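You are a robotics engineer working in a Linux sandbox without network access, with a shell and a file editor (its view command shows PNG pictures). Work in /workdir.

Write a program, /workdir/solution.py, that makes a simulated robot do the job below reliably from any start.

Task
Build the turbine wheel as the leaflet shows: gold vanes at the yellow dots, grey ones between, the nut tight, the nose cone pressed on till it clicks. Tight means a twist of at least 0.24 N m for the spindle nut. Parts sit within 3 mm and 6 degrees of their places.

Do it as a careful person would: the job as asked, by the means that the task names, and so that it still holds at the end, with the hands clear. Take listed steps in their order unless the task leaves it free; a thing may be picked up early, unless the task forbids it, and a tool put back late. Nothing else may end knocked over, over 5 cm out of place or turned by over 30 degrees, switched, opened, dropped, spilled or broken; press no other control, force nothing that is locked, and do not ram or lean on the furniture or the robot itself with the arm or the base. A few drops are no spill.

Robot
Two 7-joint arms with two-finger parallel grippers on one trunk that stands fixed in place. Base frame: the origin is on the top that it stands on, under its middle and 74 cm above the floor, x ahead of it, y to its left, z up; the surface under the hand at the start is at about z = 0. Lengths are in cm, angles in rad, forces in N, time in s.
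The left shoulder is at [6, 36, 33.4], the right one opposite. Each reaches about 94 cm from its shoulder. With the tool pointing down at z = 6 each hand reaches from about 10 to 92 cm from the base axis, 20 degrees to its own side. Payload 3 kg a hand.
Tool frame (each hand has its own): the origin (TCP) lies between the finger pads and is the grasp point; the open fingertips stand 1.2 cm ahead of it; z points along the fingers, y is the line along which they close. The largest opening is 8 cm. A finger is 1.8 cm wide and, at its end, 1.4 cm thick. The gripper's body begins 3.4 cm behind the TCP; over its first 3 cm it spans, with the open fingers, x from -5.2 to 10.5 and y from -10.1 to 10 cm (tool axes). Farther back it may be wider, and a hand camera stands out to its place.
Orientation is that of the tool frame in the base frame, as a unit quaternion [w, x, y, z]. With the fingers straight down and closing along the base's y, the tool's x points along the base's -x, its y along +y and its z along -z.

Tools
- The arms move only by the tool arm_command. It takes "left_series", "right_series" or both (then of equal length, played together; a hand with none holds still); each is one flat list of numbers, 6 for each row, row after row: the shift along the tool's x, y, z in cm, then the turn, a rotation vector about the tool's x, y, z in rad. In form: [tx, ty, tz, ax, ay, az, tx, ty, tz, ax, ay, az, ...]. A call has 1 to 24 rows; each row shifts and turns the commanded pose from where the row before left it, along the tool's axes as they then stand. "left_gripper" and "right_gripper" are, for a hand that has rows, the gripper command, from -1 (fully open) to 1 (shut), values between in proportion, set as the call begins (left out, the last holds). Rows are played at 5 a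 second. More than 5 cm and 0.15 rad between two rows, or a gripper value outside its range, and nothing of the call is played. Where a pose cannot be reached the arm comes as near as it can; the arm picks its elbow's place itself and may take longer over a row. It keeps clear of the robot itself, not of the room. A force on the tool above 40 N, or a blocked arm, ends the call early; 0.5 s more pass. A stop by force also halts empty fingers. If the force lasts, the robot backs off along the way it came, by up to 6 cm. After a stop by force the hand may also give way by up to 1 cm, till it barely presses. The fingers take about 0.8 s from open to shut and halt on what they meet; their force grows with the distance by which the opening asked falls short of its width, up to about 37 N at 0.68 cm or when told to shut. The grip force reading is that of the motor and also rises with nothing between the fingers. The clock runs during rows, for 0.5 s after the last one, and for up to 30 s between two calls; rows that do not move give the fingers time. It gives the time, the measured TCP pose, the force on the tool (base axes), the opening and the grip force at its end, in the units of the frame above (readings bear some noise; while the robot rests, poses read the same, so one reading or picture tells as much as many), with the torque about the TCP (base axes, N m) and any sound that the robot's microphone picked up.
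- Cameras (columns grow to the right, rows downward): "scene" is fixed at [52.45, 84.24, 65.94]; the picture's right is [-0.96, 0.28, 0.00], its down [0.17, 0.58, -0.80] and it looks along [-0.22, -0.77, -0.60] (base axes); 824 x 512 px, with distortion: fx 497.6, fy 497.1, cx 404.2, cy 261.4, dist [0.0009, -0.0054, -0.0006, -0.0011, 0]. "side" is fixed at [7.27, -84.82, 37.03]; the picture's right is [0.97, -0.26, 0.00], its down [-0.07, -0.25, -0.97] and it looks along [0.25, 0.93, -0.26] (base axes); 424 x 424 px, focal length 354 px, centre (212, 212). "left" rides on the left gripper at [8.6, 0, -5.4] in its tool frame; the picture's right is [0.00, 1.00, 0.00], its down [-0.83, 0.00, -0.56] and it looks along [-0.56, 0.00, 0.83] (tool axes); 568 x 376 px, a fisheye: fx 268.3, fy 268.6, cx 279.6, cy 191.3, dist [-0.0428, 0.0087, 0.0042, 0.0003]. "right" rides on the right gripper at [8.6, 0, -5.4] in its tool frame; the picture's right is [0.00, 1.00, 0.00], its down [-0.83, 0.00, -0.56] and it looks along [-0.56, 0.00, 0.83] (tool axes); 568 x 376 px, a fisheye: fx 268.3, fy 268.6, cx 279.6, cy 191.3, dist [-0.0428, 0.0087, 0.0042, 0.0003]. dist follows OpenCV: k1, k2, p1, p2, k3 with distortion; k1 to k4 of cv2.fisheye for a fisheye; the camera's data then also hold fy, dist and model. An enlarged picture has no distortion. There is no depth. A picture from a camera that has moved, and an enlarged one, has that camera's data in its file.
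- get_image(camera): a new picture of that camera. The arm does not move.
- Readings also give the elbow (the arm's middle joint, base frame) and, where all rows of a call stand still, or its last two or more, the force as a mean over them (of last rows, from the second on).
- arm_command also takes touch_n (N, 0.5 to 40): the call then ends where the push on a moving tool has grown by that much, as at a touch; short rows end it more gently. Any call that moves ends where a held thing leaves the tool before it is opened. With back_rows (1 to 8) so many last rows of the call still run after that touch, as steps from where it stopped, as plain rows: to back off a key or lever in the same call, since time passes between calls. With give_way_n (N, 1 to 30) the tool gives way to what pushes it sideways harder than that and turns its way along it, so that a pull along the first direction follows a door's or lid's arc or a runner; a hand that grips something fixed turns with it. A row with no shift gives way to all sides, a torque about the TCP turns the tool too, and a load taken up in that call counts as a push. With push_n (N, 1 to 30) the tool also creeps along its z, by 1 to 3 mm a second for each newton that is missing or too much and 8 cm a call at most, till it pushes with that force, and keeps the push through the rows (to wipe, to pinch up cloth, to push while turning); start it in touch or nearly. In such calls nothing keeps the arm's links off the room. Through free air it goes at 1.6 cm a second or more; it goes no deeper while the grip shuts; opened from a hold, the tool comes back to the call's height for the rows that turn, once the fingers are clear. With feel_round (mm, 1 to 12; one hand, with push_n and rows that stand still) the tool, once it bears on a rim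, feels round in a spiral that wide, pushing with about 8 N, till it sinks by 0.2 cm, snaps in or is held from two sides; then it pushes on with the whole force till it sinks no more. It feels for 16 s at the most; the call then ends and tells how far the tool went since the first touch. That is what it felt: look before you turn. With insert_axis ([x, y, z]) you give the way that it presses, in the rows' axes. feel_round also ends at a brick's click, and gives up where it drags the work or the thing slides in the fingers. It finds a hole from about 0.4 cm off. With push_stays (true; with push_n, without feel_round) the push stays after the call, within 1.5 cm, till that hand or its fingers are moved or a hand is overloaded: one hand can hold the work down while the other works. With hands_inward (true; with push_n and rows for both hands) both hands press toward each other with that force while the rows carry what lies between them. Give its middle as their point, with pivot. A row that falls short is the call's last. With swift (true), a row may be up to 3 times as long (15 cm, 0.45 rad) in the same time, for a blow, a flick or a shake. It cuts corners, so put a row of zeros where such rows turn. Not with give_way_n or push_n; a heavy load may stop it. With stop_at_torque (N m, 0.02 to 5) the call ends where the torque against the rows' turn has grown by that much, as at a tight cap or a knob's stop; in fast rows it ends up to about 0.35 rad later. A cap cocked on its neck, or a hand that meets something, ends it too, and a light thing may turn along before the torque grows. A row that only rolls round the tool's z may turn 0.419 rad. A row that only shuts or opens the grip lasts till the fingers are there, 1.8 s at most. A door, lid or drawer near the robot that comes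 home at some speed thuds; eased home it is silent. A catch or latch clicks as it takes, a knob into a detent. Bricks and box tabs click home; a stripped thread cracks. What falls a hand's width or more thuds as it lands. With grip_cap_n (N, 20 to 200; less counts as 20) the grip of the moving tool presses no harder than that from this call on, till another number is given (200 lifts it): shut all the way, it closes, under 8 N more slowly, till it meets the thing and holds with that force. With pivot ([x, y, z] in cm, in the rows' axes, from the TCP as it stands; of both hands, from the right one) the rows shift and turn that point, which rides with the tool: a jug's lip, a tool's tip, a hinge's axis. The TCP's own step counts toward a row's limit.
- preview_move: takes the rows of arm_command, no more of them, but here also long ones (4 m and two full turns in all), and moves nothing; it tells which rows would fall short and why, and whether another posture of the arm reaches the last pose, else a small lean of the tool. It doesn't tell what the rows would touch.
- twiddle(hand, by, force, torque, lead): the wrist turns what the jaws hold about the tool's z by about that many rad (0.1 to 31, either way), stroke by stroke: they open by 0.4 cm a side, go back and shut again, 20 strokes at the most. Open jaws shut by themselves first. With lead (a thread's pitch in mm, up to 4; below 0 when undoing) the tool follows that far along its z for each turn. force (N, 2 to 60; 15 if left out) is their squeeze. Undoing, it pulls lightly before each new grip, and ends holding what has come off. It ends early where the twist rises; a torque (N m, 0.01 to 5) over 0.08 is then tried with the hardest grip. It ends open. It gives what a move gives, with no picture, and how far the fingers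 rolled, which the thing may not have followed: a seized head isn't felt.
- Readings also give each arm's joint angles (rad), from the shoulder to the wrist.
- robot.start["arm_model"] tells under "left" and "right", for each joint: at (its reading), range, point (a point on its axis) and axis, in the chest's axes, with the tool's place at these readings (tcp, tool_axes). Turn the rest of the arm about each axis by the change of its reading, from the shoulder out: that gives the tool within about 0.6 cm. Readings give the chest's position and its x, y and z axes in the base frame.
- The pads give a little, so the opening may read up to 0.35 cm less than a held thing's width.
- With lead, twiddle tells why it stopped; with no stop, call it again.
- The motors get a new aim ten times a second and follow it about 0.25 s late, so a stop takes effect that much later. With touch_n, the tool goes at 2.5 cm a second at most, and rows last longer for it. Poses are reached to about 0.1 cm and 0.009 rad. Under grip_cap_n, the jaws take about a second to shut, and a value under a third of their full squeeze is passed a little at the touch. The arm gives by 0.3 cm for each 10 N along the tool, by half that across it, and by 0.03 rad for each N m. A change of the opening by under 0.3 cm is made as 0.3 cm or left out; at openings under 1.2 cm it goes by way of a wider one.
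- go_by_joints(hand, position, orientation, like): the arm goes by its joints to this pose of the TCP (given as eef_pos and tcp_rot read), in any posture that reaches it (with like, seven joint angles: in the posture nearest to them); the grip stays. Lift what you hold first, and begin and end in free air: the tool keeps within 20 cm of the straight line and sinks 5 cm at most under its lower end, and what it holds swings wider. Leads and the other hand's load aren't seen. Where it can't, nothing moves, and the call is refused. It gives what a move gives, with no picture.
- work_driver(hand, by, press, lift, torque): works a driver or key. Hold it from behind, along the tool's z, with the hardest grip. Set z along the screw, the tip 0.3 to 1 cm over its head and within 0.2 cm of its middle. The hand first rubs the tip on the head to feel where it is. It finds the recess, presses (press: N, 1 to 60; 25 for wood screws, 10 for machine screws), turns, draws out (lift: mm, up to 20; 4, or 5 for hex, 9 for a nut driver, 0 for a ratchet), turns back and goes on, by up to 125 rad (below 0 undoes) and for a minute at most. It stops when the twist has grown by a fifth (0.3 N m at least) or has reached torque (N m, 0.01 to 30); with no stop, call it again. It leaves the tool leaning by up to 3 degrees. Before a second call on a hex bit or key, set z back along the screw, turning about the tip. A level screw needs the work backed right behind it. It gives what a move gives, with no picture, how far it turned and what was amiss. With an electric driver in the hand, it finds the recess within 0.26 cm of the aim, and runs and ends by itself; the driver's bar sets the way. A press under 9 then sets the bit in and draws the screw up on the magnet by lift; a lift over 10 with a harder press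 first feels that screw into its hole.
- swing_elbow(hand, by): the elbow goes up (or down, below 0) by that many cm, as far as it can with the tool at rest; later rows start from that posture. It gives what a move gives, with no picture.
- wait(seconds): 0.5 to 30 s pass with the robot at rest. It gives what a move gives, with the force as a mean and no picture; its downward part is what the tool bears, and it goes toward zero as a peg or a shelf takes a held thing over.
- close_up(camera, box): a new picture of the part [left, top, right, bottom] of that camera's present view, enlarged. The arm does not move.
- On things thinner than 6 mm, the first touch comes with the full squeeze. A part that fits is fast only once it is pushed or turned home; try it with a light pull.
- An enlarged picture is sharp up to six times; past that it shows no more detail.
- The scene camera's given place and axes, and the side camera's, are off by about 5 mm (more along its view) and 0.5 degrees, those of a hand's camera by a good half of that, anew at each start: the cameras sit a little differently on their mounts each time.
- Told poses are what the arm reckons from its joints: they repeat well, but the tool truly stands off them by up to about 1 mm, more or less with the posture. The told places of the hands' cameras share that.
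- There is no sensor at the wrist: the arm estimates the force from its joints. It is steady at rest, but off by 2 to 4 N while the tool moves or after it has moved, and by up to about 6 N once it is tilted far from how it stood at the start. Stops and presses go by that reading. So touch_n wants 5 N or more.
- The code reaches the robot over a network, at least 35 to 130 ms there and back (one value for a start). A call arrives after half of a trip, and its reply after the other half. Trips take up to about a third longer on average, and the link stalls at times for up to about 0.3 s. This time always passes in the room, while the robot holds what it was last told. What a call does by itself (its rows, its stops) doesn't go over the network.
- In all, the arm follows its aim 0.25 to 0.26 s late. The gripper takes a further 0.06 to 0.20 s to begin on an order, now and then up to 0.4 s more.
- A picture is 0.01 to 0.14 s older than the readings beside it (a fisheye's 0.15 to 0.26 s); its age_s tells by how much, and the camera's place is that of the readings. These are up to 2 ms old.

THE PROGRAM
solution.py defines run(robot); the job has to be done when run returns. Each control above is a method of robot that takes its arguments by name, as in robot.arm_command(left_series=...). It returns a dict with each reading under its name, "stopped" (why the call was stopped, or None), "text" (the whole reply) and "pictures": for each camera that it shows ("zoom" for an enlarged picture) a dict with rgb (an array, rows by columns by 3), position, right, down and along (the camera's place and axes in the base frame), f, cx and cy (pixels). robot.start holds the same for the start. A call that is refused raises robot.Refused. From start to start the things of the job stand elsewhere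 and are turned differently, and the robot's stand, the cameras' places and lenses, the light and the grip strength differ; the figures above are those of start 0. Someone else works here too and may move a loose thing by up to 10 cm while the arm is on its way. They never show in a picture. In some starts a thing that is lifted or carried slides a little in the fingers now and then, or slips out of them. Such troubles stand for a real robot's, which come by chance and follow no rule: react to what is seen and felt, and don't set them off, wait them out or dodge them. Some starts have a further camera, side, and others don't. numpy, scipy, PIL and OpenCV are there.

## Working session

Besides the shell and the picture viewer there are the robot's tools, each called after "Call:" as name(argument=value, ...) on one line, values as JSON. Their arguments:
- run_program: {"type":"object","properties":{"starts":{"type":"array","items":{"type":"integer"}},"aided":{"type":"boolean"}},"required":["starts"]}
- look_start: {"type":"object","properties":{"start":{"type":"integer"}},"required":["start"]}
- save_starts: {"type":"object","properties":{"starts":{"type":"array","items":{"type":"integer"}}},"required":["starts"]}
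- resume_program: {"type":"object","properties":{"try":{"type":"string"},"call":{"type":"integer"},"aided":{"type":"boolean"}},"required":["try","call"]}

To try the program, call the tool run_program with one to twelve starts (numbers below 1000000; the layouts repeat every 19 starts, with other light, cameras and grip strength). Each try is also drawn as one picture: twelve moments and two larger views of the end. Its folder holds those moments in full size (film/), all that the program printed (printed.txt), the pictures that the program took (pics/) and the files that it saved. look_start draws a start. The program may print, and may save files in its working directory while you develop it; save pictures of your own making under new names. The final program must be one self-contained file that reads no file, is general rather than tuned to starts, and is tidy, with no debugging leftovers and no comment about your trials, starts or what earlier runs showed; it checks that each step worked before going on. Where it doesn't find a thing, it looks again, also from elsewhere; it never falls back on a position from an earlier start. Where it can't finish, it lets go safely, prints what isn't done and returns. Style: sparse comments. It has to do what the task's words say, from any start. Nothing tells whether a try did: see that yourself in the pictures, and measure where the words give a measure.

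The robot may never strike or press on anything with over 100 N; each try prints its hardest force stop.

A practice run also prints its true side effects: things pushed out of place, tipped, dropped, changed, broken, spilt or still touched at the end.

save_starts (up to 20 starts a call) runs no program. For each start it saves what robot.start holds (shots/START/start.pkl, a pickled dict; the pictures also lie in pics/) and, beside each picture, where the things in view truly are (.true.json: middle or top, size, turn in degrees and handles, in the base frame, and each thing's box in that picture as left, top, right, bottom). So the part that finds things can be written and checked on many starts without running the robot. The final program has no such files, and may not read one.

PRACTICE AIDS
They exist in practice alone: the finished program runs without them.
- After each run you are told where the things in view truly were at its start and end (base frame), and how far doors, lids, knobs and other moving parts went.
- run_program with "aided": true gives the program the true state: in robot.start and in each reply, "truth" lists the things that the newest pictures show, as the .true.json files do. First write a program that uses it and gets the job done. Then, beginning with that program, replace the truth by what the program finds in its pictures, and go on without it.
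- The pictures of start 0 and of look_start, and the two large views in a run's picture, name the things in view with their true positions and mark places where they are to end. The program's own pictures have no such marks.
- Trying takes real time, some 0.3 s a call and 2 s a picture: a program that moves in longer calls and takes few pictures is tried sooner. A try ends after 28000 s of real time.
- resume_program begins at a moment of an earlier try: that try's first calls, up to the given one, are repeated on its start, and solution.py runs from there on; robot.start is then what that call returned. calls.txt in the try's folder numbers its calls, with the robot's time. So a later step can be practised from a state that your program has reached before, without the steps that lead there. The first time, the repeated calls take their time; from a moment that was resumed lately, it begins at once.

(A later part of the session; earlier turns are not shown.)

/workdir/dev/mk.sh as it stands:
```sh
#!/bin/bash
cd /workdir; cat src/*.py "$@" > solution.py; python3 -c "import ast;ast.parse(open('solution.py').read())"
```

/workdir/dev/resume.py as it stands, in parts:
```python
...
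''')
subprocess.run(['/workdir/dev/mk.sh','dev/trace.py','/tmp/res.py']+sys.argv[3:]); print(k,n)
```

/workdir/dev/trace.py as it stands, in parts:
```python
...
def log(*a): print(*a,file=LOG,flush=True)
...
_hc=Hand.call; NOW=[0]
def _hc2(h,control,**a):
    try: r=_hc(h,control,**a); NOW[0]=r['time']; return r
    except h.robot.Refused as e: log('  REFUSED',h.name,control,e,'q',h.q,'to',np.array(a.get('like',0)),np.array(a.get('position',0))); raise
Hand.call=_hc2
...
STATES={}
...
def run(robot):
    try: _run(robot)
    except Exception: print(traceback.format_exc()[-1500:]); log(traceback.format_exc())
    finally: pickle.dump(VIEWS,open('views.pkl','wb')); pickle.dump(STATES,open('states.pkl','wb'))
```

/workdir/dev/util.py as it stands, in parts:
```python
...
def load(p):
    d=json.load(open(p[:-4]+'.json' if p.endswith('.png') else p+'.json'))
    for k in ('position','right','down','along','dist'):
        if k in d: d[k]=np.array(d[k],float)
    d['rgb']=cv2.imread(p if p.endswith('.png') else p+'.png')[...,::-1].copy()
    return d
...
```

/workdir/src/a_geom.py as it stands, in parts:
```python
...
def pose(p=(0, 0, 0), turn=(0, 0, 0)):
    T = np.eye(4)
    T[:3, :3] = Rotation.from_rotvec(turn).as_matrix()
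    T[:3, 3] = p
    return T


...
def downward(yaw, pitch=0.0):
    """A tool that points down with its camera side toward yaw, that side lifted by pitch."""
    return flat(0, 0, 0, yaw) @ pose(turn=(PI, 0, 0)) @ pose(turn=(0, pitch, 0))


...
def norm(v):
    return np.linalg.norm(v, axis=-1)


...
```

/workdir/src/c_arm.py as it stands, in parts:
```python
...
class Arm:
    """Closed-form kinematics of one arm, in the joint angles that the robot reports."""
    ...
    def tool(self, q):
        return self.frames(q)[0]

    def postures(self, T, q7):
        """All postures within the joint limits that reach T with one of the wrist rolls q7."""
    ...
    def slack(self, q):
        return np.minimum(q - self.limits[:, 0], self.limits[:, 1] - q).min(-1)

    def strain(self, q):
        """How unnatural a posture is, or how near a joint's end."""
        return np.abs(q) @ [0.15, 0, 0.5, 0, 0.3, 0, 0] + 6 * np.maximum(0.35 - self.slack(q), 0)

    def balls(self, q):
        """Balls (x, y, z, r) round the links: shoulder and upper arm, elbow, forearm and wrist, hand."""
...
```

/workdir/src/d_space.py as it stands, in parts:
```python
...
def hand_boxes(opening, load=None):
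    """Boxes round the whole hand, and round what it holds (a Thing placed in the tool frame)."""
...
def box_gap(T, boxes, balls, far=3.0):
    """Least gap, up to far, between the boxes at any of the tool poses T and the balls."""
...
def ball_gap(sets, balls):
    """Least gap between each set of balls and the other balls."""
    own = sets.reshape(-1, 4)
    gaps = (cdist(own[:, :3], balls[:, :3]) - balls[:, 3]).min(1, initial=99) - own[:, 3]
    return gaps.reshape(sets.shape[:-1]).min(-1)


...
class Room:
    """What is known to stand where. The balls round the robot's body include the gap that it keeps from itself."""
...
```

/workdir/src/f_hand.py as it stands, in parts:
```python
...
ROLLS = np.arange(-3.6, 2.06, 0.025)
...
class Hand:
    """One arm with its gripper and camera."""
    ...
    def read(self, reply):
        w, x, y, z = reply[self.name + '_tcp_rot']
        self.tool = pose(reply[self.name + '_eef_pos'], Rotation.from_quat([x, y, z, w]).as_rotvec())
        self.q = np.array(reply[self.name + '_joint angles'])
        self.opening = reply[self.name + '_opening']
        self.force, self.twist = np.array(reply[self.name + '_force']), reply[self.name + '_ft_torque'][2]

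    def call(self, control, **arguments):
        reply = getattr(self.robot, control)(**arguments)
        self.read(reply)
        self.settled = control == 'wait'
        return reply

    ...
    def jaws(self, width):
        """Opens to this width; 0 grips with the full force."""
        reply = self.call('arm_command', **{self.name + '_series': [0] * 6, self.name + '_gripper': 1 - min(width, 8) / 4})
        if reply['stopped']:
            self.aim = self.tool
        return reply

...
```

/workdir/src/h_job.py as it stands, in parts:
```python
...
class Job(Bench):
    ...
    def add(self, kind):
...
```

Call:
resume_program(try="runs/023_start0", call=269)

```text
start 0: the program ran to its end; ended at 381 s after 3 calls; force stops 0; side effects: tw blade is still touched; picture: runs/024_start0/film.png
truly, at the start (base frame, cm): brass sleeve middle [45.7, 44.4, 0.8], turned -49.0 degrees; turbine disc middle [47.7, 18.6, 2.1], turned 90.0 degrees; gold turbine vane middle [23.7, 4.4, 1.1], turned 67.0 degrees; grey turbine vane middle [24.1, 18.2, 1.1], turned 117.0 degrees; gold turbine vane middle [30.2, 15.6, 1.1], turned 81.0 degrees; grey turbine vane middle [36.1, 14.3, 1.1], turned 101.0 degrees; gold turbine vane middle [35.0, 28.6, 1.1], turned 54.0 degrees; grey turbine vane middle [11.5, 15.5, 1.1], turned 126.0 degrees; gold turbine vane middle [18.1, -10.5, 1.1], turned -117.0 degrees; grey turbine vane middle [25.9, -5.8, 1.1], turned -109.0 degrees; gold turbine vane middle [47.4, -5.1, 1.1], turned -127.0 degrees; grey turbine vane middle [33.4, -13.5, 1.1], turned -56.0 degrees; gold turbine vane middle [30.4, -24.6, 1.1], turned -128.0 degrees; grey turbine vane middle [37.2, -29.1, 1.1], turned -86.0 degrees; cover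 plate middle [47.4, -20.4, 1.0], turned -8.0 degrees; thick washer middle [13.0, -18.9, 0.5], turned -145.0 degrees
truly, at the end (base frame, cm): brass sleeve middle [37.5, 0.0, 4.8], turned -107.0 degrees; turbine disc middle [37.5, 0.0, 7.7], turned 90.0 degrees; gold turbine vane middle [43.5, -3.4, 6.8], turned -30.0 degrees; grey turbine vane middle [24.1, 18.2, 1.1], turned 117.0 degrees; gold turbine vane middle [30.2, 15.6, 1.1], turned 81.0 degrees; grey turbine vane middle [36.1, 14.3, 1.1], turned 101.0 degrees; gold turbine vane middle [43.5, 3.5, 6.9], turned 30.0 degrees; grey turbine vane middle [11.5, 15.5, 1.1], turned 126.0 degrees; gold turbine vane middle [37.5, 6.9, 6.9], turned 90.0 degrees; grey turbine vane middle [25.9, -5.8, 1.1], turned -109.0 degrees; gold turbine vane middle [31.5, -3.5, 6.9], turned -150.0 degrees; grey turbine vane middle [33.4, -13.5, 1.1], turned -56.0 degrees; gold turbine vane middle [30.3, -24.6, 13.0], turned -128.0 degrees; grey turbine vane middle [37.2, -29.1, 1.1], turned -86.0 degrees; cover plate middle [47.4, -20.4, 1.0], turned -8.0 degrees; thick washer middle [13.0, -18.9, 0.5], turned -145.0 degrees
[-0.567  0.229  1.112  2.697  2.609 -0.398 -3.021] [-1.234 -0.401 -0.012  2.251 -0.009  0.998 -0.791]
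ok [-0.57354422  0.22733487  1.11626987  2.69689522  2.61235588 -0.39908608
 -3.025     ] [-0.567  0.229  1.112  2.697  2.609 -0.398 -3.019]
ok [-1.11752497  0.23423564  1.65639983  2.6903132   2.67593395 -0.52468003
 -3.1       ] [-1.115  0.297  1.679  2.704  2.576 -0.548 -2.988]
it found no way there; nothing moved [-0.27417995 -1.05170675  1.1291997   3.00353782  1.06821307  1.12707642
 -1.05      ]
```

```bash
cd /workdir && python3 - <<'E'
p='dev/trace.py'; s=open(p).read()
s=s.replace("""    try: r=_hc(h,control,**a); NOW[0]=r['time']; return r
    except h.robot.Refused as e: log(""","""    q0=h.q.copy()
    try:
        r=_hc(h,control,**a); NOW[0]=r['time']
        if control=='go_by_joints': HOPS.append((h.name,q0,np.array(a['like']),h.other.q.copy(),h.q.copy(),h.opening))
        return r
    except h.robot.Refused as e:
        if control=='go_by_joints': HOPS.append((h.name,q0,np.array(a['like']),h.other.q.copy(),None,h.opening))
        log(""").replace("np.array(a.get('position',0))); raise","np.array(a.get('position',0))); raise").replace("NOW=[0]","NOW=[0]; HOPS=[]").replace("pickle.dump(STATES,open('states.pkl','wb'))","pickle.dump(STATES,open('states.pkl','wb')); pickle.dump(HOPS,open('hops.pkl','wb'))")
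open(p,'w').write(s)
E
dev/mk.sh dev/trace.py
```

```text
(no output)
```

Call:
run_program(starts=[0,3,7,11])

```text
start 0: the program ran to its end; ended at 379 s after 292 calls; force stops 0; side effects: tw blade is still touched; picture: runs/025_start0/film.png
truly, at the start (base frame, cm): brass sleeve middle [45.7, 44.4, 0.8], turned -49.0 degrees; turbine disc middle [47.7, 18.6, 2.1], turned 90.0 degrees; gold turbine vane middle [23.7, 4.4, 1.1], turned 67.0 degrees; grey turbine vane middle [24.1, 18.2, 1.1], turned 117.0 degrees; gold turbine vane middle [30.2, 15.6, 1.1], turned 81.0 degrees; grey turbine vane middle [36.1, 14.3, 1.1], turned 101.0 degrees; gold turbine vane middle [35.0, 28.6, 1.1], turned 54.0 degrees; grey turbine vane middle [11.5, 15.5, 1.1], turned 126.0 degrees; gold turbine vane middle [18.1, -10.5, 1.1], turned -117.0 degrees; grey turbine vane middle [25.9, -5.8, 1.1], turned -109.0 degrees; gold turbine vane middle [47.4, -5.1, 1.1], turned -127.0 degrees; grey turbine vane middle [33.4, -13.5, 1.1], turned -56.0 degrees; gold turbine vane middle [30.4, -24.6, 1.1], turned -128.0 degrees; grey turbine vane middle [37.2, -29.1, 1.1], turned -86.0 degrees; cover plate middle [47.4, -20.4, 1.0], turned -8.0 degrees; thick washer middle [13.0, -18.9, 0.5], turned -145.0 degrees
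truly, at the end (base frame, cm): brass sleeve middle [37.5, 0.0, 4.8], turned -27.0 degrees; turbine disc middle [37.5, 0.0, 7.7], turned 30.0 degrees; gold turbine vane middle [43.5, -3.5, 6.9], turned -30.0 degrees; grey turbine vane middle [24.1, 18.2, 1.1], turned 117.0 degrees; gold turbine vane middle [30.2, 15.6, 1.1], turned 81.0 degrees; grey turbine vane middle [36.1, 14.3, 1.1], turned 101.0 degrees; gold turbine vane middle [43.5, 3.4, 6.8], turned 30.0 degrees; grey turbine vane middle [11.5, 15.5, 1.1], turned 126.0 degrees; gold turbine vane middle [37.5, 6.9, 6.9], turned 90.0 degrees; grey turbine vane middle [25.9, -5.8, 1.1], turned -109.0 degrees; gold turbine vane middle [31.6, -3.4, 6.9], turned -150.0 degrees; grey turbine vane middle [33.4, -13.5, 1.1], turned -56.0 degrees; gold turbine vane middle [30.4, -24.6, 9.0], turned -127.0 degrees; grey turbine vane middle [37.2, -29.1, 1.1], turned -86.0 degrees; cover plate middle [47.4, -20.4, 1.0], turned -8.0 degrees; thick washer middle [13.0, -18.9, 0.5], turned -145.0 degrees
inspect sleeve 0 [-0.005 -0.019  0.023  0.    -0.003  0.   ] 0.84 0.79
inspect disc 0 [ 0.017  0.002 -0.002 -0.003 -0.001 -0.001] 0.87 0.97
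inspect gold vane 3 [-0.105 -0.001 -0.024 -0.     0.007 -0.001] 0.92 0.96
inspect gold vane 0 [-0.106 -0.001 -0.039 -0.003  0.021  0.002] 0.92 0.96
inspect gold vane 5 [-0.09  -0.008  0.03  -0.002  0.015 -0.002] 0.91 0.96
inspect gold vane 1 [-0.056  0.01   0.162 -0.001 -0.028  0.007] 0.72 0.97
gold vane: the robot finds no way for the left arm
gold vane: the robot finds no way for the left arm
gold vane: the robot finds no way for the left arm
gold vane: the robot finds no way for the right arm
gold vane: the robot finds no way for the right arm
gold vane: the robot finds no way for the right arm
Not finished: the robot finds no way for the right arm

start 3: the program ran to its end; ended at 101 s after 66 calls; force stops 0; side effects: tw blade is still touched; picture: runs/025_start3/film.png
truly, at the start (base frame, cm): brass sleeve middle [55.8, 30.4, 0.8], turned 151.0 degrees; turbine disc middle [48.8, 18.0, 2.1], turned -106.0 degrees; gold turbine vane middle [21.9, 5.0, 1.1], turned 54.0 degrees; grey turbine vane middle [29.5, 8.7, 1.1], turned 85.0 degrees; gold turbine vane middle [31.8, 25.9, 1.1], turned 80.0 degrees; grey turbine vane middle [35.5, 13.8, 1.1], turned -72.0 degrees; gold turbine vane middle [38.0, 27.5, 1.1], turned 92.0 degrees; grey turbine vane middle [25.8, 21.3, 1.1], turned 106.0 degrees; gold turbine vane middle [31.6, -14.0, 1.1], turned -75.0 degrees; grey turbine vane middle [16.3, -11.9, 1.1], turned -109.0 degrees; gold turbine vane middle [37.1, -13.6, 1.1], turned -83.0 degrees; grey turbine vane middle [32.2, -23.2, 1.1], turned -85.0 degrees; gold turbine vane middle [22.8, -21.3, 1.1], turned 85.0 degrees; grey turbine vane middle [38.3, -22.6, 1.1], turned -100.0 degrees; cover plate middle [49.9, -11.2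, 1.0], turned -9.0 degrees; thick washer middle [26.4, -33.7, 0.5], turned 42.0 degrees
truly, at the end (base frame, cm): brass sleeve middle [55.8, 30.4, 0.8], turned 151.0 degrees; turbine disc middle [48.8, 18.0, 2.1], turned -106.0 degrees; gold turbine vane middle [21.9, 5.0, 1.1], turned 54.0 degrees; grey turbine vane middle [33.4, -1.4, 21.4], turned 176.0 degrees; gold turbine vane middle [31.8, 25.9, 1.1], turned 80.0 degrees; grey turbine vane middle [35.5, 13.8, 1.1], turned -72.0 degrees; gold turbine vane middle [38.0, 27.5, 1.1], turned 92.0 degrees; grey turbine vane middle [25.8, 21.3, 1.1], turned 106.0 degrees; gold turbine vane middle [31.6, -14.0, 1.1], turned -75.0 degrees; grey turbine vane middle [16.3, -11.9, 1.1], turned -109.0 degrees; gold turbine vane middle [37.1, -13.6, 1.1], turned -83.0 degrees; grey turbine vane middle [32.2, -23.2, 1.1], turned -85.0 degrees; gold turbine vane middle [22.8, -21.3, 1.1], turned 85.0 degrees; grey turbine vane middle [38.3, -22.6, 1.1], turned -100.0 degrees; cover plate middle [49.9, -11.2, 1.0], turned -9.0 degrees; thick washer middle [26.4, -33.7, 0.5], turned 42.0 degrees
Traceback (most recent call last):
  File "solution.py", line 1414, in run
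    try: _run(robot)
         ~~~~^^^^^^^
  File "solution.py", line 1338, in run
    job.prepare()
    ~~~~~~~~~~~^^
  File "solution.py", line 1320, in prepare
    self.make_room()
    ~~~~~~~~~~~~~~^^
  File "solution.py", line 1352, in g
    r=f(self,*a,**k)
  File "solution.py", line 1296, in make_room
    self.move_aside([thing])
    ~~~~~~~~~~~~~~~^^^^^^^^^
  File "solution.py", line 1352, in g
    r=f(self,*a,**k)
  File "solution.py", line 1287, in move_aside
    return self.set_aside(pick.reach.hand)
           ~~~~~~~~~~~~~~^^^^^^^^^^^^^^^^^
  File "solution.py", line 1352, in g
    r=f(self,*a,**k)
  File "solution.py", line 1271, in set_aside
    hand.go(reach)
    ~~~~~~~^^^^^^^
  File "solution.py", line 892, in go
    self.travel(reach.posture)
    ~~~~~~~~~~~^^^^^^^^^^^^^^^
  File "solution.py", line 883, in travel
    raise Setback(f'the robot finds no way for the {self.name} arm')
<run_path>.Setback: the robot finds no way for the right arm

start 7: the program ran to its end; ended at 136 s after 82 calls; force stops 0; side effects: none; picture: runs/025_start7/film.png
truly, at the start (base frame, cm): brass sleeve middle [8.5, 11.2, 0.8], turned 64.0 degrees; turbine disc middle [46.8, 32.9, 2.1], turned 13.0 degrees; gold turbine vane middle [11.6, 18.8, 1.1], turned 96.0 degrees; grey turbine vane middle [16.1, 12.7, 1.1], turned 89.0 degrees; gold turbine vane middle [19.6, 26.8, 1.1], turned 74.0 degrees; grey turbine vane middle [23.7, 12.9, 1.1], turned 60.0 degrees; gold turbine vane middle [30.8, 24.0, 1.1], turned 74.0 degrees; grey turbine vane middle [3.4, 22.9, 1.1], turned 132.0 degrees; gold turbine vane middle [21.9, -11.0, 1.1], turned -76.0 degrees; grey turbine vane middle [10.6, -15.1, 1.1], turned -73.0 degrees; gold turbine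 vane middle [39.5, -16.4, 1.1], turned -71.0 degrees; grey turbine vane middle [21.1, -24.9, 1.1], turned -89.0 degrees; gold turbine vane middle [4.3, -13.0, 1.1], turned -71.0 degrees; grey turbine vane middle [32.1, -13.6, 1.1], turned -55.0 degrees; cover plate middle [12.1, -1.2, 1.0], turned 170.0 degrees; thick washer middle [23.6, -42.2, 0.5], turned 122.0 degrees
truly, at the end (base frame, cm): brass sleeve middle [8.5, 11.2, 0.8], turned 64.0 degrees; turbine disc middle [46.8, 32.9, 2.1], turned 13.0 degrees; gold turbine vane middle [11.6, 18.8, 1.1], turned 96.0 degrees; grey turbine vane middle [16.1, 12.7, 1.1], turned 89.0 degrees; gold turbine vane middle [19.6, 26.8, 1.1], turned 74.0 degrees; grey turbine vane middle [23.7, 12.9, 1.1], turned 60.0 degrees; gold turbine vane middle [30.8, 24.0, 1.1], turned 74.0 degrees; grey turbine vane middle [3.4, 22.9, 1.1], turned 132.0 degrees; gold turbine vane middle [21.9, -11.0, 1.1], turned -76.0 degrees; grey turbine vane middle [10.6, -15.1, 1.1], turned -73.0 degrees; gold turbine vane middle [39.5, -16.3, 1.1], turned -71.0 degrees; grey turbine vane middle [21.1, -24.9, 1.1], turned -89.0 degrees; gold turbine vane middle [4.3, -13.0, 1.1], turned -71.0 degrees; grey turbine vane middle [32.1, -13.6, 1.1], turned -55.0 degrees; cover plate middle [37.0, 15.0, 1.0], turned 139.0 degrees; thick washer middle [23.6, -42.2, 0.5], turned 122.0 degrees
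Traceback (most recent call last):
  File "solution.py", line 1414, in run
    try: _run(robot)
         ~~~~^^^^^^^
  File "solution.py", line 1338, in run
    job.prepare()
    ~~~~~~~~~~~^^
  File "solution.py", line 1320, in prepare
    self.make_room()
    ~~~~~~~~~~~~~~^^
  File "solution.py", line 1352, in g
    r=f(self,*a,**k)
  File "solution.py", line 1296, in make_room
    self.move_aside([thing])
    ~~~~~~~~~~~~~~~^^^^^^^^^
  File "solution.py", line 1352, in g
    r=f(self,*a,**k)
  File "solution.py", line 1286, in move_aside
    self.take(pick)
    ~~~~~~~~~^^^^^^
  File "solution.py", line 1352, in g
    r=f(self,*a,**k)
  File "solution.py", line 1147, in take
    self.check_load(hand)
    ~~~~~~~~~~~~~~~^^^^^^
  File "solution.py", line 1112, in check_load
    raise Setback(f'the {name} slipped out of the fingers')
<run_path>.Setback: the gold vane slipped out of the fingers

start 11: the program ran to its end; ended at 157 s after 89 calls; force stops 0; side effects: none; picture: runs/025_start11/film.png
truly, at the start (base frame, cm): brass sleeve middle [13.5, 60.5, 0.8], turned -127.0 degrees; turbine disc middle [51.0, 57.0, 2.1], turned -130.0 degrees; gold turbine vane middle [18.5, 40.7, 1.1], turned 110.0 degrees; grey turbine vane middle [38.9, 33.9, 1.1], turned 117.0 degrees; gold turbine vane middle [25.1, 52.6, 1.1], turned -126.0 degrees; grey turbine vane middle [22.8, 29.6, 1.1], turned 75.0 degrees; gold turbine vane middle [41.3, 42.5, 1.1], turned 104.0 degrees; grey turbine vane middle [10.3, 46.6, 1.1], turned 130.0 degrees; gold turbine vane middle [26.7, 15.1, 1.1], turned -115.0 degrees; grey turbine vane middle [21.4, 6.6, 1.1], turned -86.0 degrees; gold turbine vane middle [42.8, 9.9, 1.1], turned -70.0 degrees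; grey turbine vane middle [27.5, -3.3, 1.1], turned -101.0 degrees; gold turbine vane middle [16.2, -1.5, 1.1], turned -129.0 degrees; grey turbine vane middle [34.6, 4.1, 1.1], turned -109.0 degrees; cover plate middle [48.0, -6.4, 1.0], turned 36.0 degrees; thick washer middle [9.1, -6.5, 0.5], turned 86.0 degrees
truly, at the end (base frame, cm): brass sleeve middle [13.5, 60.5, 0.8], turned -127.0 degrees; turbine disc middle [51.0, 57.0, 2.1], turned -130.0 degrees; gold turbine vane middle [18.5, 40.7, 1.1], turned 110.0 degrees; grey turbine vane middle [38.9, 33.9, 1.1], turned 117.0 degrees; gold turbine vane middle [25.1, 52.6, 1.1], turned -126.0 degrees; grey turbine vane middle [22.8, 29.6, 1.1], turned 75.0 degrees; gold turbine vane middle [41.3, 42.5, 1.1], turned 104.0 degrees; grey turbine vane middle [10.3, 46.6, 1.1], turned 130.0 degrees; gold turbine vane middle [18.9, 15.0, 1.1], turned 180.0 degrees; grey turbine vane middle [21.4, 6.6, 1.1], turned -86.0 degrees; gold turbine vane middle [42.8, 9.9, 1.1], turned -70.0 degrees; grey turbine vane middle [27.5, -3.3, 1.1], turned -101.0 degrees; gold turbine vane middle [16.2, -1.5, 1.1], turned -129.0 degrees; grey turbine vane middle [34.6, 4.1, 1.1], turned -109.0 degrees; cover plate middle [48.0, -6.4, 1.0], turned 36.0 degrees; thick washer middle [9.1, -6.5, 0.5], turned 86.0 degrees
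Traceback (most recent call last):
  File "solution.py", line 1414, in run
    try: _run(robot)
         ~~~~^^^^^^^
  File "solution.py", line 1338, in run
    job.prepare()
    ~~~~~~~~~~~^^
  File "solution.py", line 1320, in prepare
    self.make_room()
    ~~~~~~~~~~~~~~^^
  File "solution.py", line 1352, in g
    r=f(self,*a,**k)
  File "solution.py", line 1296, in make_room
    self.move_aside([thing])
    ~~~~~~~~~~~~~~~^^^^^^^^^
  File "solution.py", line 1352, in g
    r=f(self,*a,**k)
  File "solution.py", line 1288, in move_aside
    raise Setback(f'the {things[0].kind.name} is out of reach')
<run_path>.Setback: the grey vane is out of reach
```

```bash
cd /workdir && cat > dev/hops.py <<'E'
exec(open('/workdir/dev/load.py').read())
np.set_printoptions(precision=2,suppress=True,linewidth=220)
S=pickle.load(open('shots/0/start.pkl','rb')); A={n:Arm(n,S) for n in('left','right')}; room=Room([a.shoulder for a in A.values()])
def metrics(n,q,oq,op):
    a=A[n]; o=A['left' if n=='right' else 'right']; B=a.balls(q); O=o.balls(oq); T=a.tool(q); bx=hand_boxes(op)
    own=norm(B[...,:4,None,:3]-B[...,None,9:,:3])-B[...,:4,None,3]-B[...,None,9:,3]
    return np.array([ball_gap(B[:,4:13],room.body).min(),box_gap(T,bx,room.body,9),own.min(),ball_gap(B[:,:13],O).min(),box_gap(T,bx,O,9),a.slack(q).min(),ball_gap(B[:,4:8],np.zeros((0,4))).min()*0+(norm(B[:,6:8,None,:3]-B[:,None,13:,:3])-B[:,6:8,None,3]-B[:,None,13:,3]).min()])
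ok=[];seen=set()
print('linkbody handbody own link-other hand-other slack hand-fore')
for r in sys.argv[1:]:
    for n,q0,q1,oq,q2,op in pickle.load(open(f'{r}/hops.pkl','rb')):
        q=np.linspace(q0,q1,40); m=metrics(n,q,oq,op)
        if q2 is not None:
            ok.append(m)
            if abs(q2-q1).max()>0.3: print('DIFF',r[-9:],n,q1,q2)
        elif tuple(q1.round(1)) not in seen:
            seen.add(tuple(q1.round(1))); T=A[n].tool(q)[:,:3,3]
            print(r[-7:],n[0],'path',m,'end',metrics(n,q[-1:],oq,op)[:6],'q0',q0,'q1',q1,'tcp',T[-1].round())
ok=np.array(ok); print(len(ok),'ok; lowest:\n',np.sort(ok,0)[:6])
E
python3 dev/hops.py runs/025_start*; tail -12 runs/025_start7/trace.txt | head -0; grep -B12 SETBACK runs/025_start7/trace.txt | cut -c1-200
```

```text
linkbody handbody own link-other hand-other slack hand-fore
_start0 l path [ 5.87  6.73 34.22  4.93  6.91  0.35 19.08] end [ 5.87  6.73 36.27  4.93  6.91  0.35] q0 [ 1.25  0.03 -0.39  2.07  0.13  1.17  0.63] q1 [ 1.89  0.87 -0.78  1.69  0.75  0.91  1.72] tcp [ 29. -27.  10.]
_start0 l path [10.84  6.73 36.73  5.86  4.35  0.18 19.1 ] end [10.84  6.73 36.86  5.86  6.91  0.18] q0 [ 1.77  0.58 -0.7   1.71  0.48  1.05  1.71] q1 [ 1.63  0.72 -0.46  1.72  0.42  0.8   1.9 ] tcp [ 29. -27.  10.]
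_start0 l path [13.1   8.05 36.73  7.96  3.85  0.25 19.1 ] end [13.1   8.05 37.1   7.96  3.85  0.25] q0 [ 1.77  0.58 -0.7   1.71  0.48  1.05  1.71] q1 [ 1.74  0.58 -0.64  1.69  0.41  1.02  1.82] tcp [ 30. -26.  21.]
_start0 l path [11.65  7.21 36.73  6.51  3.24  0.13 19.1 ] end [11.65  7.21 37.28  6.51  3.24  0.13] q0 [ 1.77  0.58 -0.7   1.71  0.48  1.05  1.71] q1 [ 1.69  0.56 -0.54  1.7   0.33  0.98  1.95] tcp [ 29. -27.  21.]
_start0 l path [ 3.68  6.73 35.21  4.5   6.7   0.14 18.36] end [ 3.68  6.73 36.13  4.5   6.91  0.4 ] q0 [-1.15 -0.63  2.14  1.82  0.7   1.24  1.94] q1 [-1.18 -0.93  2.26  1.68  0.86  0.97  1.67] tcp [ 29. -27.  10.]
_start0 l path [ 9.89  8.16 36.03  7.51  4.1   0.24 18.45] end [ 9.89  8.16 36.42  7.51  4.1   0.28] q0 [-1.13 -0.72  2.13  1.72  0.72  1.19  1.84] q1 [-1.13 -0.74  2.15  1.68  0.71  1.15  1.8 ] tcp [ 29. -26.  21.]
_start0 r path [11.11  6.58  7.66 33.43  9.    0.18 20.72] end [16.84  9.   20.95 33.5   9.    0.34] q0 [-0.56  0.23  1.11  2.7   2.59 -0.39 -3.  ] q1 [ 0.76  0.04 -0.06  2.69  0.    0.41 -0.88] tcp [ 38. -10.  12.]
_start0 r path [11.11  6.58  7.66 38.98  9.    0.18 20.72] end [15.66  9.   13.75 38.98  9.    0.24] q0 [-0.56  0.23  1.11  2.7   2.59 -0.39 -3.  ] q1 [-0.12 -0.32  0.67  2.79  0.84  0.4  -1.45] tcp [ 43. -18.  21.]
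_start0 r path [11.11  6.58  7.66 33.97  9.    0.18 20.72] end [17.44  9.   21.76 33.97  9.    0.38] q0 [-0.56  0.23  1.11  2.7   2.59 -0.39 -3.  ] q1 [ 0.78 -0.21 -0.09  2.66 -0.03  0.69 -0.85] tcp [ 38. -10.  21.]
_start0 r path [11.11  6.58  7.66 37.99  9.    0.18 20.51] end [17.71  9.   16.98 37.99  9.    0.33] q0 [-0.56  0.23  1.11  2.7   2.59 -0.39 -3.  ] q1 [-0.15 -0.61  0.58  2.71  0.7   0.76 -1.33] tcp [ 43. -18.  31.]
_start0 r path [11.11  6.58  7.66 33.67  9.    0.18 20.72] end [16.7   9.   18.14 33.77  9.    0.34] q0 [-0.56  0.23  1.11  2.7   2.59 -0.39 -3.  ] q1 [ 0.36  0.04  0.33  2.69 -0.03  0.41 -0.85] tcp [ 38. -10.  12.]
_start0 r path [11.11  6.58  7.66 38.67  9.    0.18 20.72] end [16.28  9.   13.65 38.67  9.    0.26] q0 [-0.56  0.23  1.11  2.7   2.59 -0.39 -3.  ] q1 [-0.23 -0.34  0.78  2.77  0.95  0.43 -1.53] tcp [ 43. -17.  21.]
_start0 r path [11.11  6.58  7.66 33.03  9.    0.18 20.72] end [17.99  9.   20.23 33.03  9.    0.38] q0 [-0.56  0.23  1.11  2.7   2.59 -0.39 -3.  ] q1 [ 0.39 -0.22  0.31  2.66  0.1   0.7  -0.95] tcp [ 38. -10.  21.]
_start0 r path [11.11  6.58  7.66 37.6   9.    0.18 20.39] end [17.88  9.   16.92 37.6   9.    0.34] q0 [-0.56  0.23  1.11  2.7   2.59 -0.39 -3.  ] q1 [-0.22 -0.62  0.65  2.69  0.78  0.78 -1.38] tcp [ 43. -17.  31.]
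_start0 r path [11.11  6.58  7.66 32.27  9.    0.18 20.72] end [19.09  9.   20.53 32.27  9.    0.45] q0 [-0.56  0.23  1.11  2.7   2.59 -0.39 -3.  ] q1 [ 0.21  0.09  0.59  2.59  1.3   0.16 -0.71] tcp [42. -5. 15.]
_start0 r path [11.11  6.58  7.66 33.53  9.    0.18 20.72] end [17.8   9.   16.88 33.53  9.    0.34] q0 [-0.56  0.23  1.11  2.7   2.59 -0.39 -3.  ] q1 [ 0.11 -0.2   0.63  2.7   0.86  0.36 -0.23] tcp [41. -8. 21.]
_start0 r path [11.11  6.58  7.66 33.08  9.    0.18 20.72] end [18.85  9.   19.5  33.08  9.    0.41] q0 [-0.56  0.23  1.11  2.7   2.59 -0.39 -3.  ] q1 [ 0.07 -0.47  0.57  2.63  0.72  0.69 -0.08] tcp [41. -8. 31.]
_start0 r path [11.11  6.58  7.66 32.46  9.    0.18 20.72] end [19.09  9.   22.38 32.46  9.    0.5 ] q0 [-0.56  0.23  1.11  2.7   2.59 -0.39 -3.  ] q1 [ 0.23  0.01  0.57  2.53  1.3   0.3  -0.71] tcp [42. -1. 20.]
_start3 r path [17.65  9.   16.79 23.95  9.    0.12 20.88] end [18.15  9.   17.26 24.02  9.    0.12] q0 [ 0.31 -0.3   0.82  2.67  1.8   0.31 -0.64] q1 [ 0.52  0.32  0.61  2.45  2.73 -0.46 -1.68] tcp [22. -9.  9.]
161 ok; lowest:
 [[ 0.53  0.81  4.65  3.76  3.05  0.06  9.24]
 [ 0.66  0.84  4.94  3.77  3.07  0.06  9.31]
 [ 6.57  2.53  6.37  3.87  3.45  0.07  9.66]
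 [ 6.58  2.57  6.49  4.28  3.89  0.12  9.7 ]
 [ 6.61  3.03  8.08  5.05  4.07  0.13  9.96]
 [ 6.63  3.04  8.12  5.28  4.36  0.13 10.03]]
== move_aside [] cpu 14
== take [('gold vane', 'left', array([ 39.557, -16.349]), np.float64(0.0))] cpu 14
  t=121 l arm_com {'left_gripper': -0.7} -> [36.97 15.03  9.88] F[-1.6  0.  -0.5] M0.15 o=6.84 g=0.0  
  t=127 l go_by_j {} -> [ 39.53 -16.33   9.36] F[-1.2  0.5  0.2] M0.07 o=6.84 g=0.1  
  t=128 l wait {'seconds': 0.5} -> [ 39.54 -16.33   9.38] F[-1.4  0.6 -0.1] M0.07 o=6.84 g=0.1  
 view 14 f=840 tool-aim [ 0.01   0.024  0.019 -0.001  0.001  0.006]
   locate grey vane score 0.82 off [-0.018  0.007 -0.035  0.001 -0.     0.001]
  t=129 l arm_com {} -> [ 39.53 -16.33   9.37] F[-0.7  0.2  0.1] M-0.01 o=6.84 g=0.0  
  t=130 l arm_com {} -> [ 39.59 -16.34   5.4 ] F[-0.1 -0.6  1. ] M0.18 o=6.84 g=0.1  
  t=133 l arm_com {'touch_n': 8} -> [ 39.59 -16.36   1.43] F[-1.6  0.2  1.5] M0.16 o=6.84 g=0.2  
  t=135 l arm_com {'left_gripper': 1.0} -> [ 39.59 -16.36   1.43] F[-1.7  0.   1.5] M0.16 o=5.41 g=40.2  
  t=136 l arm_com {} -> [ 39.61 -16.35   6.67] F[-0.6 -0.4 -0.6] M0.09 o=1.86 g=0.0 STOP stopped in row 4 (left hand): the held thing left the tool; the commanded pose is now the measured one 
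!! SETBACK the gold vane slipped out of the fingers
```

```bash
cd /workdir && cat > dev/hops2.py <<'E'
exec(open('/workdir/dev/load.py').read())
np.set_printoptions(precision=2,suppress=True,linewidth=220)
S=pickle.load(open('shots/0/start.pkl','rb')); A={n:Arm(n,S) for n in('left','right')}; print(A['left'].limits.T)
ok=[];seen=set()
print('dev sink tilt dq minq6 maxq4 | nearest pair other')
for r in sys.argv[1:]:
    for n,q0,q1,oq,q2,op in pickle.load(open(f'{r}/hops.pkl','rb')):
        q=np.linspace(q0,q1,40); T=A[n].tool(q); p=T[:,:3,3]; o=A['left' if n=='right' else 'right']
        m=np.array([norm(p-np.linspace(p[0],p[-1],40)).max(),p[[0,-1],2].min()-p[:,2].min(),np.arccos(-T[:,2,2].clip(-1,1)).max(),abs(q1-q0).max(),-q[:,5].min(),q[:,3].max()])
        B=A[n].balls(q); O=o.balls(oq); D=norm(B[:,:,None,:3]-O[:,:3])-B[:,:,None,3]-O[:,3]; k=np.unravel_index(D.argmin(),D.shape)
        if q2 is not None:
            ok.append(m)
            if D.min()<6.5 or q[:,5].min()<0: print('   ok',r[-7:],n[0],m,k[1:],D.min().round(1),op,oq[:3],q0[3:],q1[3:])
        elif tuple(q1.round(0)) not in seen:
            seen.add(tuple(q1.round(0))); print(r[-7:],n[0],m,k[1:],D.min().round(1),op,oq[:3])
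ok=np.array(ok); print(len(ok),'ok; highest:\n',np.sort(ok,0)[-4:])
E
python3 dev/hops2.py runs/025_start* | sed 's/np.int64//g'
```

```text
[[-2.86 -1.73 -2.86  0.1  -2.86 -0.58 -3.65]
 [ 2.86  1.73  2.86  3.04  2.86  3.12  2.08]]
dev sink tilt dq minq6 maxq4 | nearest pair other
   ok _start0 r [ 3.77  0.    0.38  1.22 -1.41  2.6 ] ((9), (5)) 5.5 7.99 [-1.22 -0.4  -0.02] [ 2.6   0.01  1.7  -0.09] [1.67 0.33 1.41 1.12]
   ok _start0 r [ 0.3   0.    0.38  2.1  -1.13  1.98] ((13), (1)) 5.2 3.94 [-1.22 -0.4  -0.02] [1.67 0.33 1.41 1.13] [ 1.98  0.14  1.13 -0.98]
   ok _start0 r [13.1   0.03  0.35  3.2   0.19  2.82] ((15), (1)) 37.6 5.41 [-1.22 -0.4  -0.02] [2.23 0.35 0.92 0.98] [ 2.82 -2.14 -0.19 -2.23]
   ok _start0 r [12.01  0.    0.67  1.14  0.19  2.79] ((15), (1)) 37.9 6.8 [-1.22 -0.4  -0.02] [ 2.79 -2.28 -0.19 -2.06] [ 2.52 -1.14  0.41 -1.43]
   ok _start0 r [ 0.91  0.    0.    0.4  -0.91  1.37] ((9), (1)) 3.8 3.91 [-1.22 -0.4  -0.02] [ 1.2  -0.03  1.31 -2.94] [ 1.37 -0.    0.91 -2.95]
   ok _start0 r [ 2.38  0.    0.01  0.78 -0.61  2.15] ((9), (1)) 4.3 2.55 [-1.22 -0.4  -0.02] [ 1.37 -0.03  0.92 -2.94] [ 2.15  0.01  0.61 -2.88]
_start0 l [ 1.77  0.    0.19  1.09 -0.91  2.07] ((10), (0)) 4.9 3.88 [-1.22 -0.4  -0.03]
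   ok _start0 l [ 0.07  0.    0.11  0.15 -1.07  1.76] ((15), (0)) 4.8 3.88 [-1.22 -0.4  -0.03] [1.76 0.48 1.07 1.52] [1.71 0.53 1.08 1.67]
_start0 l [ 0.3   0.    0.06  0.26 -0.8   1.72] ((15), (0)) 4.8 3.88 [-1.22 -0.4  -0.03]
_start0 l [ 0.02  0.    0.06  0.12 -1.02  1.71] ((15), (0)) 4.2 3.88 [-1.22 -0.4  -0.03]
   ok _start0 l [ 0.31  0.    0.06  0.19 -1.05  1.71] ((15), (0)) 3.6 3.88 [-1.22 -0.4  -0.03] [1.71 0.48 1.05 1.71] [1.61 0.38 1.24 1.77]
   ok _start0 l [ 3.39  0.    0.53  1.48 -1.23  1.71] ((15), (0)) 4.6 3.88 [-1.22 -0.4  -0.03] [1.6  0.38 1.24 1.77] [1.71 0.52 1.23 1.86]
   ok _start0 l [11.67  0.    0.53  1.52 -1.23  1.82] ((15), (0)) 5.0 3.88 [-1.22 -0.4  -0.03] [1.71 0.53 1.23 1.86] [1.82 0.67 1.23 1.95]
_start0 l [ 0.66  0.    0.21  0.3  -0.97  1.82] ((10), (0)) 4.5 3.88 [-1.22 -0.4  -0.03]
   ok _start0 l [ 0.07  0.    0.21  0.09 -1.17  1.82] ((15), (0)) 5.3 3.88 [-1.22 -0.4  -0.03] [1.82 0.7  1.24 1.94] [1.73 0.7  1.17 1.85]
   ok _start0 l [ 0.    0.    0.1   0.02 -1.18  1.72] ((15), (0)) 5.4 3.88 [-1.22 -0.4  -0.03] [1.72 0.72 1.19 1.84] [1.72 0.7  1.18 1.85]
   ok _start0 l [11.26  0.    0.39  1.32 -1.09  1.99] ((15), (0)) 5.4 3.88 [-1.22 -0.4  -0.03] [1.72 0.72 1.19 1.84] [1.99 0.36 1.09 0.52]
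   ok _start0 r [7.67 0.   0.74 1.38 0.38 2.68] ((10), (1)) 46.5 3.98 [-1.23 -0.4  -0.01] [ 2.47  1.37  0.3  -1.99] [ 2.68  2.74 -0.38 -3.2 ]
_start0 r [10.29  0.68  0.34  2.59  0.39  2.7 ] ((9), (1)) 33.4 2.55 [-1.23 -0.4  -0.01]
_start0 r [7.7  0.04 0.45 1.75 0.39 2.79] ((8), (3)) 39.0 2.55 [-1.23 -0.4  -0.01]
_start0 r [12.11  0.29  0.44  2.62  0.39  2.7 ] ((9), (3)) 34.0 2.55 [-1.23 -0.4  -0.01]
_start0 r [11.43  0.    0.59  1.89  0.39  2.71] ((8), (3)) 38.0 2.55 [-1.23 -0.4  -0.01]
_start0 r [10.48  0.46  0.35  2.62  0.39  2.7 ] ((9), (1)) 33.7 2.55 [-1.23 -0.4  -0.01]
_start0 r [7.52 0.02 0.47 1.64 0.39 2.77] ((8), (3)) 38.7 2.55 [-1.23 -0.4  -0.01]
_start0 r [11.84  0.18  0.45  2.49  0.39  2.7 ] ((9), (3)) 33.0 2.55 [-1.23 -0.4  -0.01]
_start0 r [8.38 0.06 0.47 2.77 0.39 2.7 ] ((9), (1)) 33.5 2.55 [-1.23 -0.4  -0.01]
_start0 r [11.67  0.    0.59  2.92  0.39  2.7 ] ((9), (3)) 33.1 2.55 [-1.23 -0.4  -0.01]
   ok start11 l [8.15 0.   0.85 1.36 0.44 2.83] ((9), (0)) 32.9 8.0 [-1.22 -0.4  -0.03] [2.54 1.35 0.27 0.45] [ 2.83  2.72 -0.44  1.7 ]
   ok start11 l [5.06 0.   0.59 1.51 0.43 2.83] ((9), (0)) 32.8 8.0 [-1.22 -0.4  -0.03] [ 2.83  2.73 -0.43  1.68] [2.77 1.22 0.27 0.63]
   ok start11 r [ 4.93  0.    0.8   0.95 -0.81  2.  ] ((9), (1)) 5.0 8.0 [-1.22 -0.4  -0.02] [ 2.    0.3   0.81 -1.57] [ 1.75 -0.07  0.89 -1.6 ]
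   ok start11 r [ 0.99  0.05  0.4   1.7  -0.17  2.3 ] ((9), (1)) 5.3 8.0 [-1.22 -0.4  -0.02] [ 1.75 -0.11  0.89 -1.58] [ 2.3  -0.02  0.17 -3.28]
   ok start11 l [ 4.06  0.    0.29  1.48 -1.    2.25] ((1), (9)) 6.3 8.0 [1.11 0.55 0.04] [ 2.25 -0.02  1.   -0.79] [ 2.25 -0.35  1.   -0.8 ]
   ok start11 r [ 1.02  0.    0.4   1.37 -0.97  1.65] ((9), (1)) 3.8 8.0 [ 0.25 -0.39 -1.5 ] [1.65 0.02 0.97 0.82] [ 0.95 -0.22  1.57 -0.55]
   ok start11 r [12.26  0.    0.4   1.75 -1.57  2.6 ] ((9), (1)) 3.9 8.0 [ 0.25 -0.39 -1.5 ] [ 0.94 -0.25  1.57 -0.54] [ 2.6  -0.02  1.71 -0.05]
   ok start11 r [ 8.5   0.    0.38  1.56 -1.7   2.61] ((13), (2)) 2.7 8.0 [ 0.25 -0.39 -1.5 ] [ 2.61 -0.02  1.7  -0.06] [1.04 0.1  1.86 0.3 ]
   ok start11 r [ 0.67  0.    0.38  0.36 -1.82  1.04] ((13), (2)) 2.7 8.0 [ 0.25 -0.39 -1.5 ] [1.04 0.07 1.86 0.32] [ 0.96 -0.29  1.82  0.2 ]
_start3 r [4.8  0.   0.73 1.04 0.46 2.67] ((13), (1)) 22.6 2.57 [-1.22 -0.4  -0.02]
   ok _start7 r [ 3.76  0.    0.38  1.2  -1.41  2.6 ] ((9), (5)) 5.5 8.0 [-1.22 -0.4  -0.02] [ 2.6  -0.01  1.71 -0.07] [1.67 0.33 1.41 1.12]
   ok _start7 r [ 5.55  0.    0.38  0.65 -1.3   1.96] ((9), (5)) 5.5 8.0 [-1.22 -0.4  -0.03] [1.67 0.33 1.41 1.13] [1.96 0.23 1.3  0.78]
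161 ok; highest:
 [[13.01  0.1   0.8   3.68  0.19  2.88]
 [13.1   0.13  0.8   3.83  0.38  2.97]
 [13.24  0.15  0.85  3.86  0.43  2.97]
 [13.8   0.55  0.85  4.04  0.44  2.97]]
```

```bash
cd /workdir && cat > dev/hops2.py <<'E'
exec(open('/workdir/dev/load.py').read())
np.set_printoptions(precision=2,suppress=True,linewidth=220)
S=pickle.load(open('shots/0/start.pkl','rb')); A={n:Arm(n,S) for n in('left','right')}
seen=set()
print('tilt0 tilt1 maxtilt dev-from-slerp dq ')
for r in sys.argv[1:]:
    for n,q0,q1,oq,q2,op in pickle.load(open(f'{r}/hops.pkl','rb')):
        q=np.linspace(q0,q1,40); T=A[n].tool(q); g=T[:,2,:3]; gl=np.linspace(g[0],g[-1],40); gl/=norm(gl)[:,None]
        t=np.arccos(-T[:,2,2].clip(-1,1)); d=np.arccos((g*gl).sum(1).clip(-1,1)).max()
        m=np.array([t[0],t[-1],t.max(),d,abs(q1-q0).max()])
        loaded=min(abs(op-w) for w in(2.55,2.25,3.3,3.7,4.73,4.32,3.54,5.41))<0.04
        if q2 is not None:
            if loaded and d>0.03: print('   ok',r[-7:],n[0],m,op,q0[3:],q1[3:])
        elif loaded and tuple(q1.round(0)) not in seen:
            seen.add(tuple(q1.round(0))); print(r[-7:],n[0],m,op,q1)
E
python3 dev/hops2.py runs/025_start*; grep -B8 -m1 REFUSED runs/025_start3/trace.txt | cut -c1-250; grep "==\|!!" runs/025_start11/trace.txt
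```

```text
tilt0 tilt1 maxtilt dev-from-slerp dq 
   ok _start0 r [0.3  0.3  0.35 0.34 3.2 ] 5.41 [2.23 0.35 0.92 0.98] [ 2.82 -2.14 -0.19 -2.23]
   ok _start0 l [0.   0.1  0.17 0.12 0.9 ] 2.55 [ 2.35 -0.78  0.62 -3.3 ] [ 2.5   0.03  0.82 -2.4 ]
   ok _start0 l [0.1  0.   0.1  0.03 1.52] 2.55 [ 2.5   0.02  0.82 -2.4 ] [ 2.7  -0.01  0.41 -0.88]
_start0 r [0.   0.   0.34 0.34 2.59] 2.55 [ 0.76  0.04 -0.06  2.69  0.    0.41 -0.88]
_start0 r [0.   0.34 0.45 0.26 1.75] 2.55 [-0.12 -0.32  0.67  2.79  0.84  0.4  -1.45]
_start0 r [0.   0.   0.44 0.44 2.62] 2.55 [ 0.78 -0.21 -0.09  2.66 -0.03  0.69 -0.85]
_start0 r [0.   0.34 0.59 0.4  1.89] 2.55 [-0.15 -0.61  0.58  2.71  0.7   0.76 -1.33]
_start0 r [0.   0.   0.35 0.36 2.62] 2.55 [ 0.36  0.04  0.33  2.69 -0.03  0.41 -0.85]
_start0 r [0.   0.35 0.47 0.27 1.64] 2.55 [-0.23 -0.34  0.78  2.77  0.95  0.43 -1.53]
_start0 r [0.   0.   0.45 0.45 2.49] 2.55 [ 0.39 -0.22  0.31  2.66  0.1   0.7  -0.95]
_start0 r [0.   0.39 0.47 0.34 2.77] 2.55 [ 0.11 -0.2   0.63  2.7   0.86  0.36 -0.23]
_start0 r [0.   0.39 0.59 0.45 2.92] 2.55 [ 0.07 -0.47  0.57  2.63  0.72  0.69 -0.08]
   ok _start3 r [0.01 0.01 0.04 0.04 3.68] 2.57 [ 2.29 -0.31  0.5  -3.3 ] [2.88 0.89 1.04 0.37]
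   ok _start3 r [0.01 0.74 0.74 0.18 1.01] 2.57 [2.88 0.91 1.07 0.35] [ 2.66  1.82  0.3  -0.66]
_start3 r [0.73 0.01 0.73 0.18 1.04] 2.57 [ 0.52  0.32  0.61  2.45  2.73 -0.46 -1.68]
  t=82 r arm_com {} -> [29.73 11.2   9.42] F[-0.5 -0.1 -0.6] M-0.04 o=3.89 g=0.1  
  t=83 r arm_com {} -> [29.79 11.22  5.39] F[-0.5 -0.3  0.6] M-0.18 o=3.89 g=0.0  
  t=86 r arm_com {'touch_n': 8} -> [29.78 11.24  1.4 ] F[-0.6 -0.3  0.3] M-0.21 o=3.89 g=0.1  
  t=87 r arm_com {'right_gripper': 1.0} -> [29.77 11.23  1.39] F[-0.9 -0.5  0.2] M-0.23 o=2.57 g=33.3  
  t=89 r arm_com {} -> [29.77 11.2   9.35] F[-0.1 -0.6 -2. ] M-0.11 o=2.57 g=32.8  
== set_aside ['right'] cpu 12
  t=95 r go_by_j {} -> [22.32 -9.02 21.03] F[ 0.5 -0.2 -1.5] M-0.02 o=2.57 g=32.9  
  t=97 r go_by_j {} -> [29.86  3.56 24.48] F[-0.1  0.7  0.5] M-0.11 o=2.57 g=33.0  
  REFUSED right go_by_joints it found no way there; nothing moved q [ 0.314 -0.3    0.824  2.665  1.796  0.311 -0.637] to [ 0.522  0.323  0.607  2.448  2.735 -0.458 -1.675] [22.355 -9.019  9.44 ]
== calibrate [] cpu 2
== make_room [] cpu 21
== move_aside [] cpu 21
== take [('gold vane', 'right', array([26.744, 15.036]), np.float64(0.0))] cpu 21
== set_aside ['right'] cpu 21
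== move_aside [] cpu 22
!! SETBACK the grey vane is out of reach
```

```bash
cd /workdir && cat > /tmp/probe.py <<'E'

np.set_printoptions(precision=2,suppress=True,linewidth=200)
def run(robot):
    hands=[Hand(n,robot) for n in('left','right')]
    h=hands[1]; q0=h.q.copy(); q1=np.array([0.522,0.323,0.607,2.448,2.735,-0.458,-1.675]); print(q0)
    def hop(q):
        T=h.arm.tool(q); x,y,z,w=Rotation.from_matrix(T[:3,:3]).as_quat()
        try: r=h.call('go_by_joints', hand=h.name, position=T[:3, 3].tolist(), orientation=[w, x, y, z], like=q.tolist()); print(' ok',q,h.q-q,r['time']); return True
        except robot.Refused as e: print(' NO',q,T[:3,3],e)
    for s in (1,0.9,0.75,0.5,0.25):
        if hop(q0+s*(q1-q0)): break
    for s in (0.5,0.75,0.9,1): hop(q0+s*(q1-q0))
    print('back'); hop(q0)
    h.jaws(8); print('open'); hop(q1); hop(q0)
    print('into the stand'); T=pose((37.2,0,6))@downward(0); o=h.arm.postures(T,ROLLS); q=o[h.arm.strain(o).argmin()]; 
    T=pose((64,0,10))@downward(0); o=h.arm.postures(T,ROLLS); q=o[h.arm.strain(o).argmin()]; hop(q)
E
dev/mk.sh /tmp/probe.py; tail -1 runs/025_start3/calls.txt
```

```text
62 100.5 s go_by_joints
```

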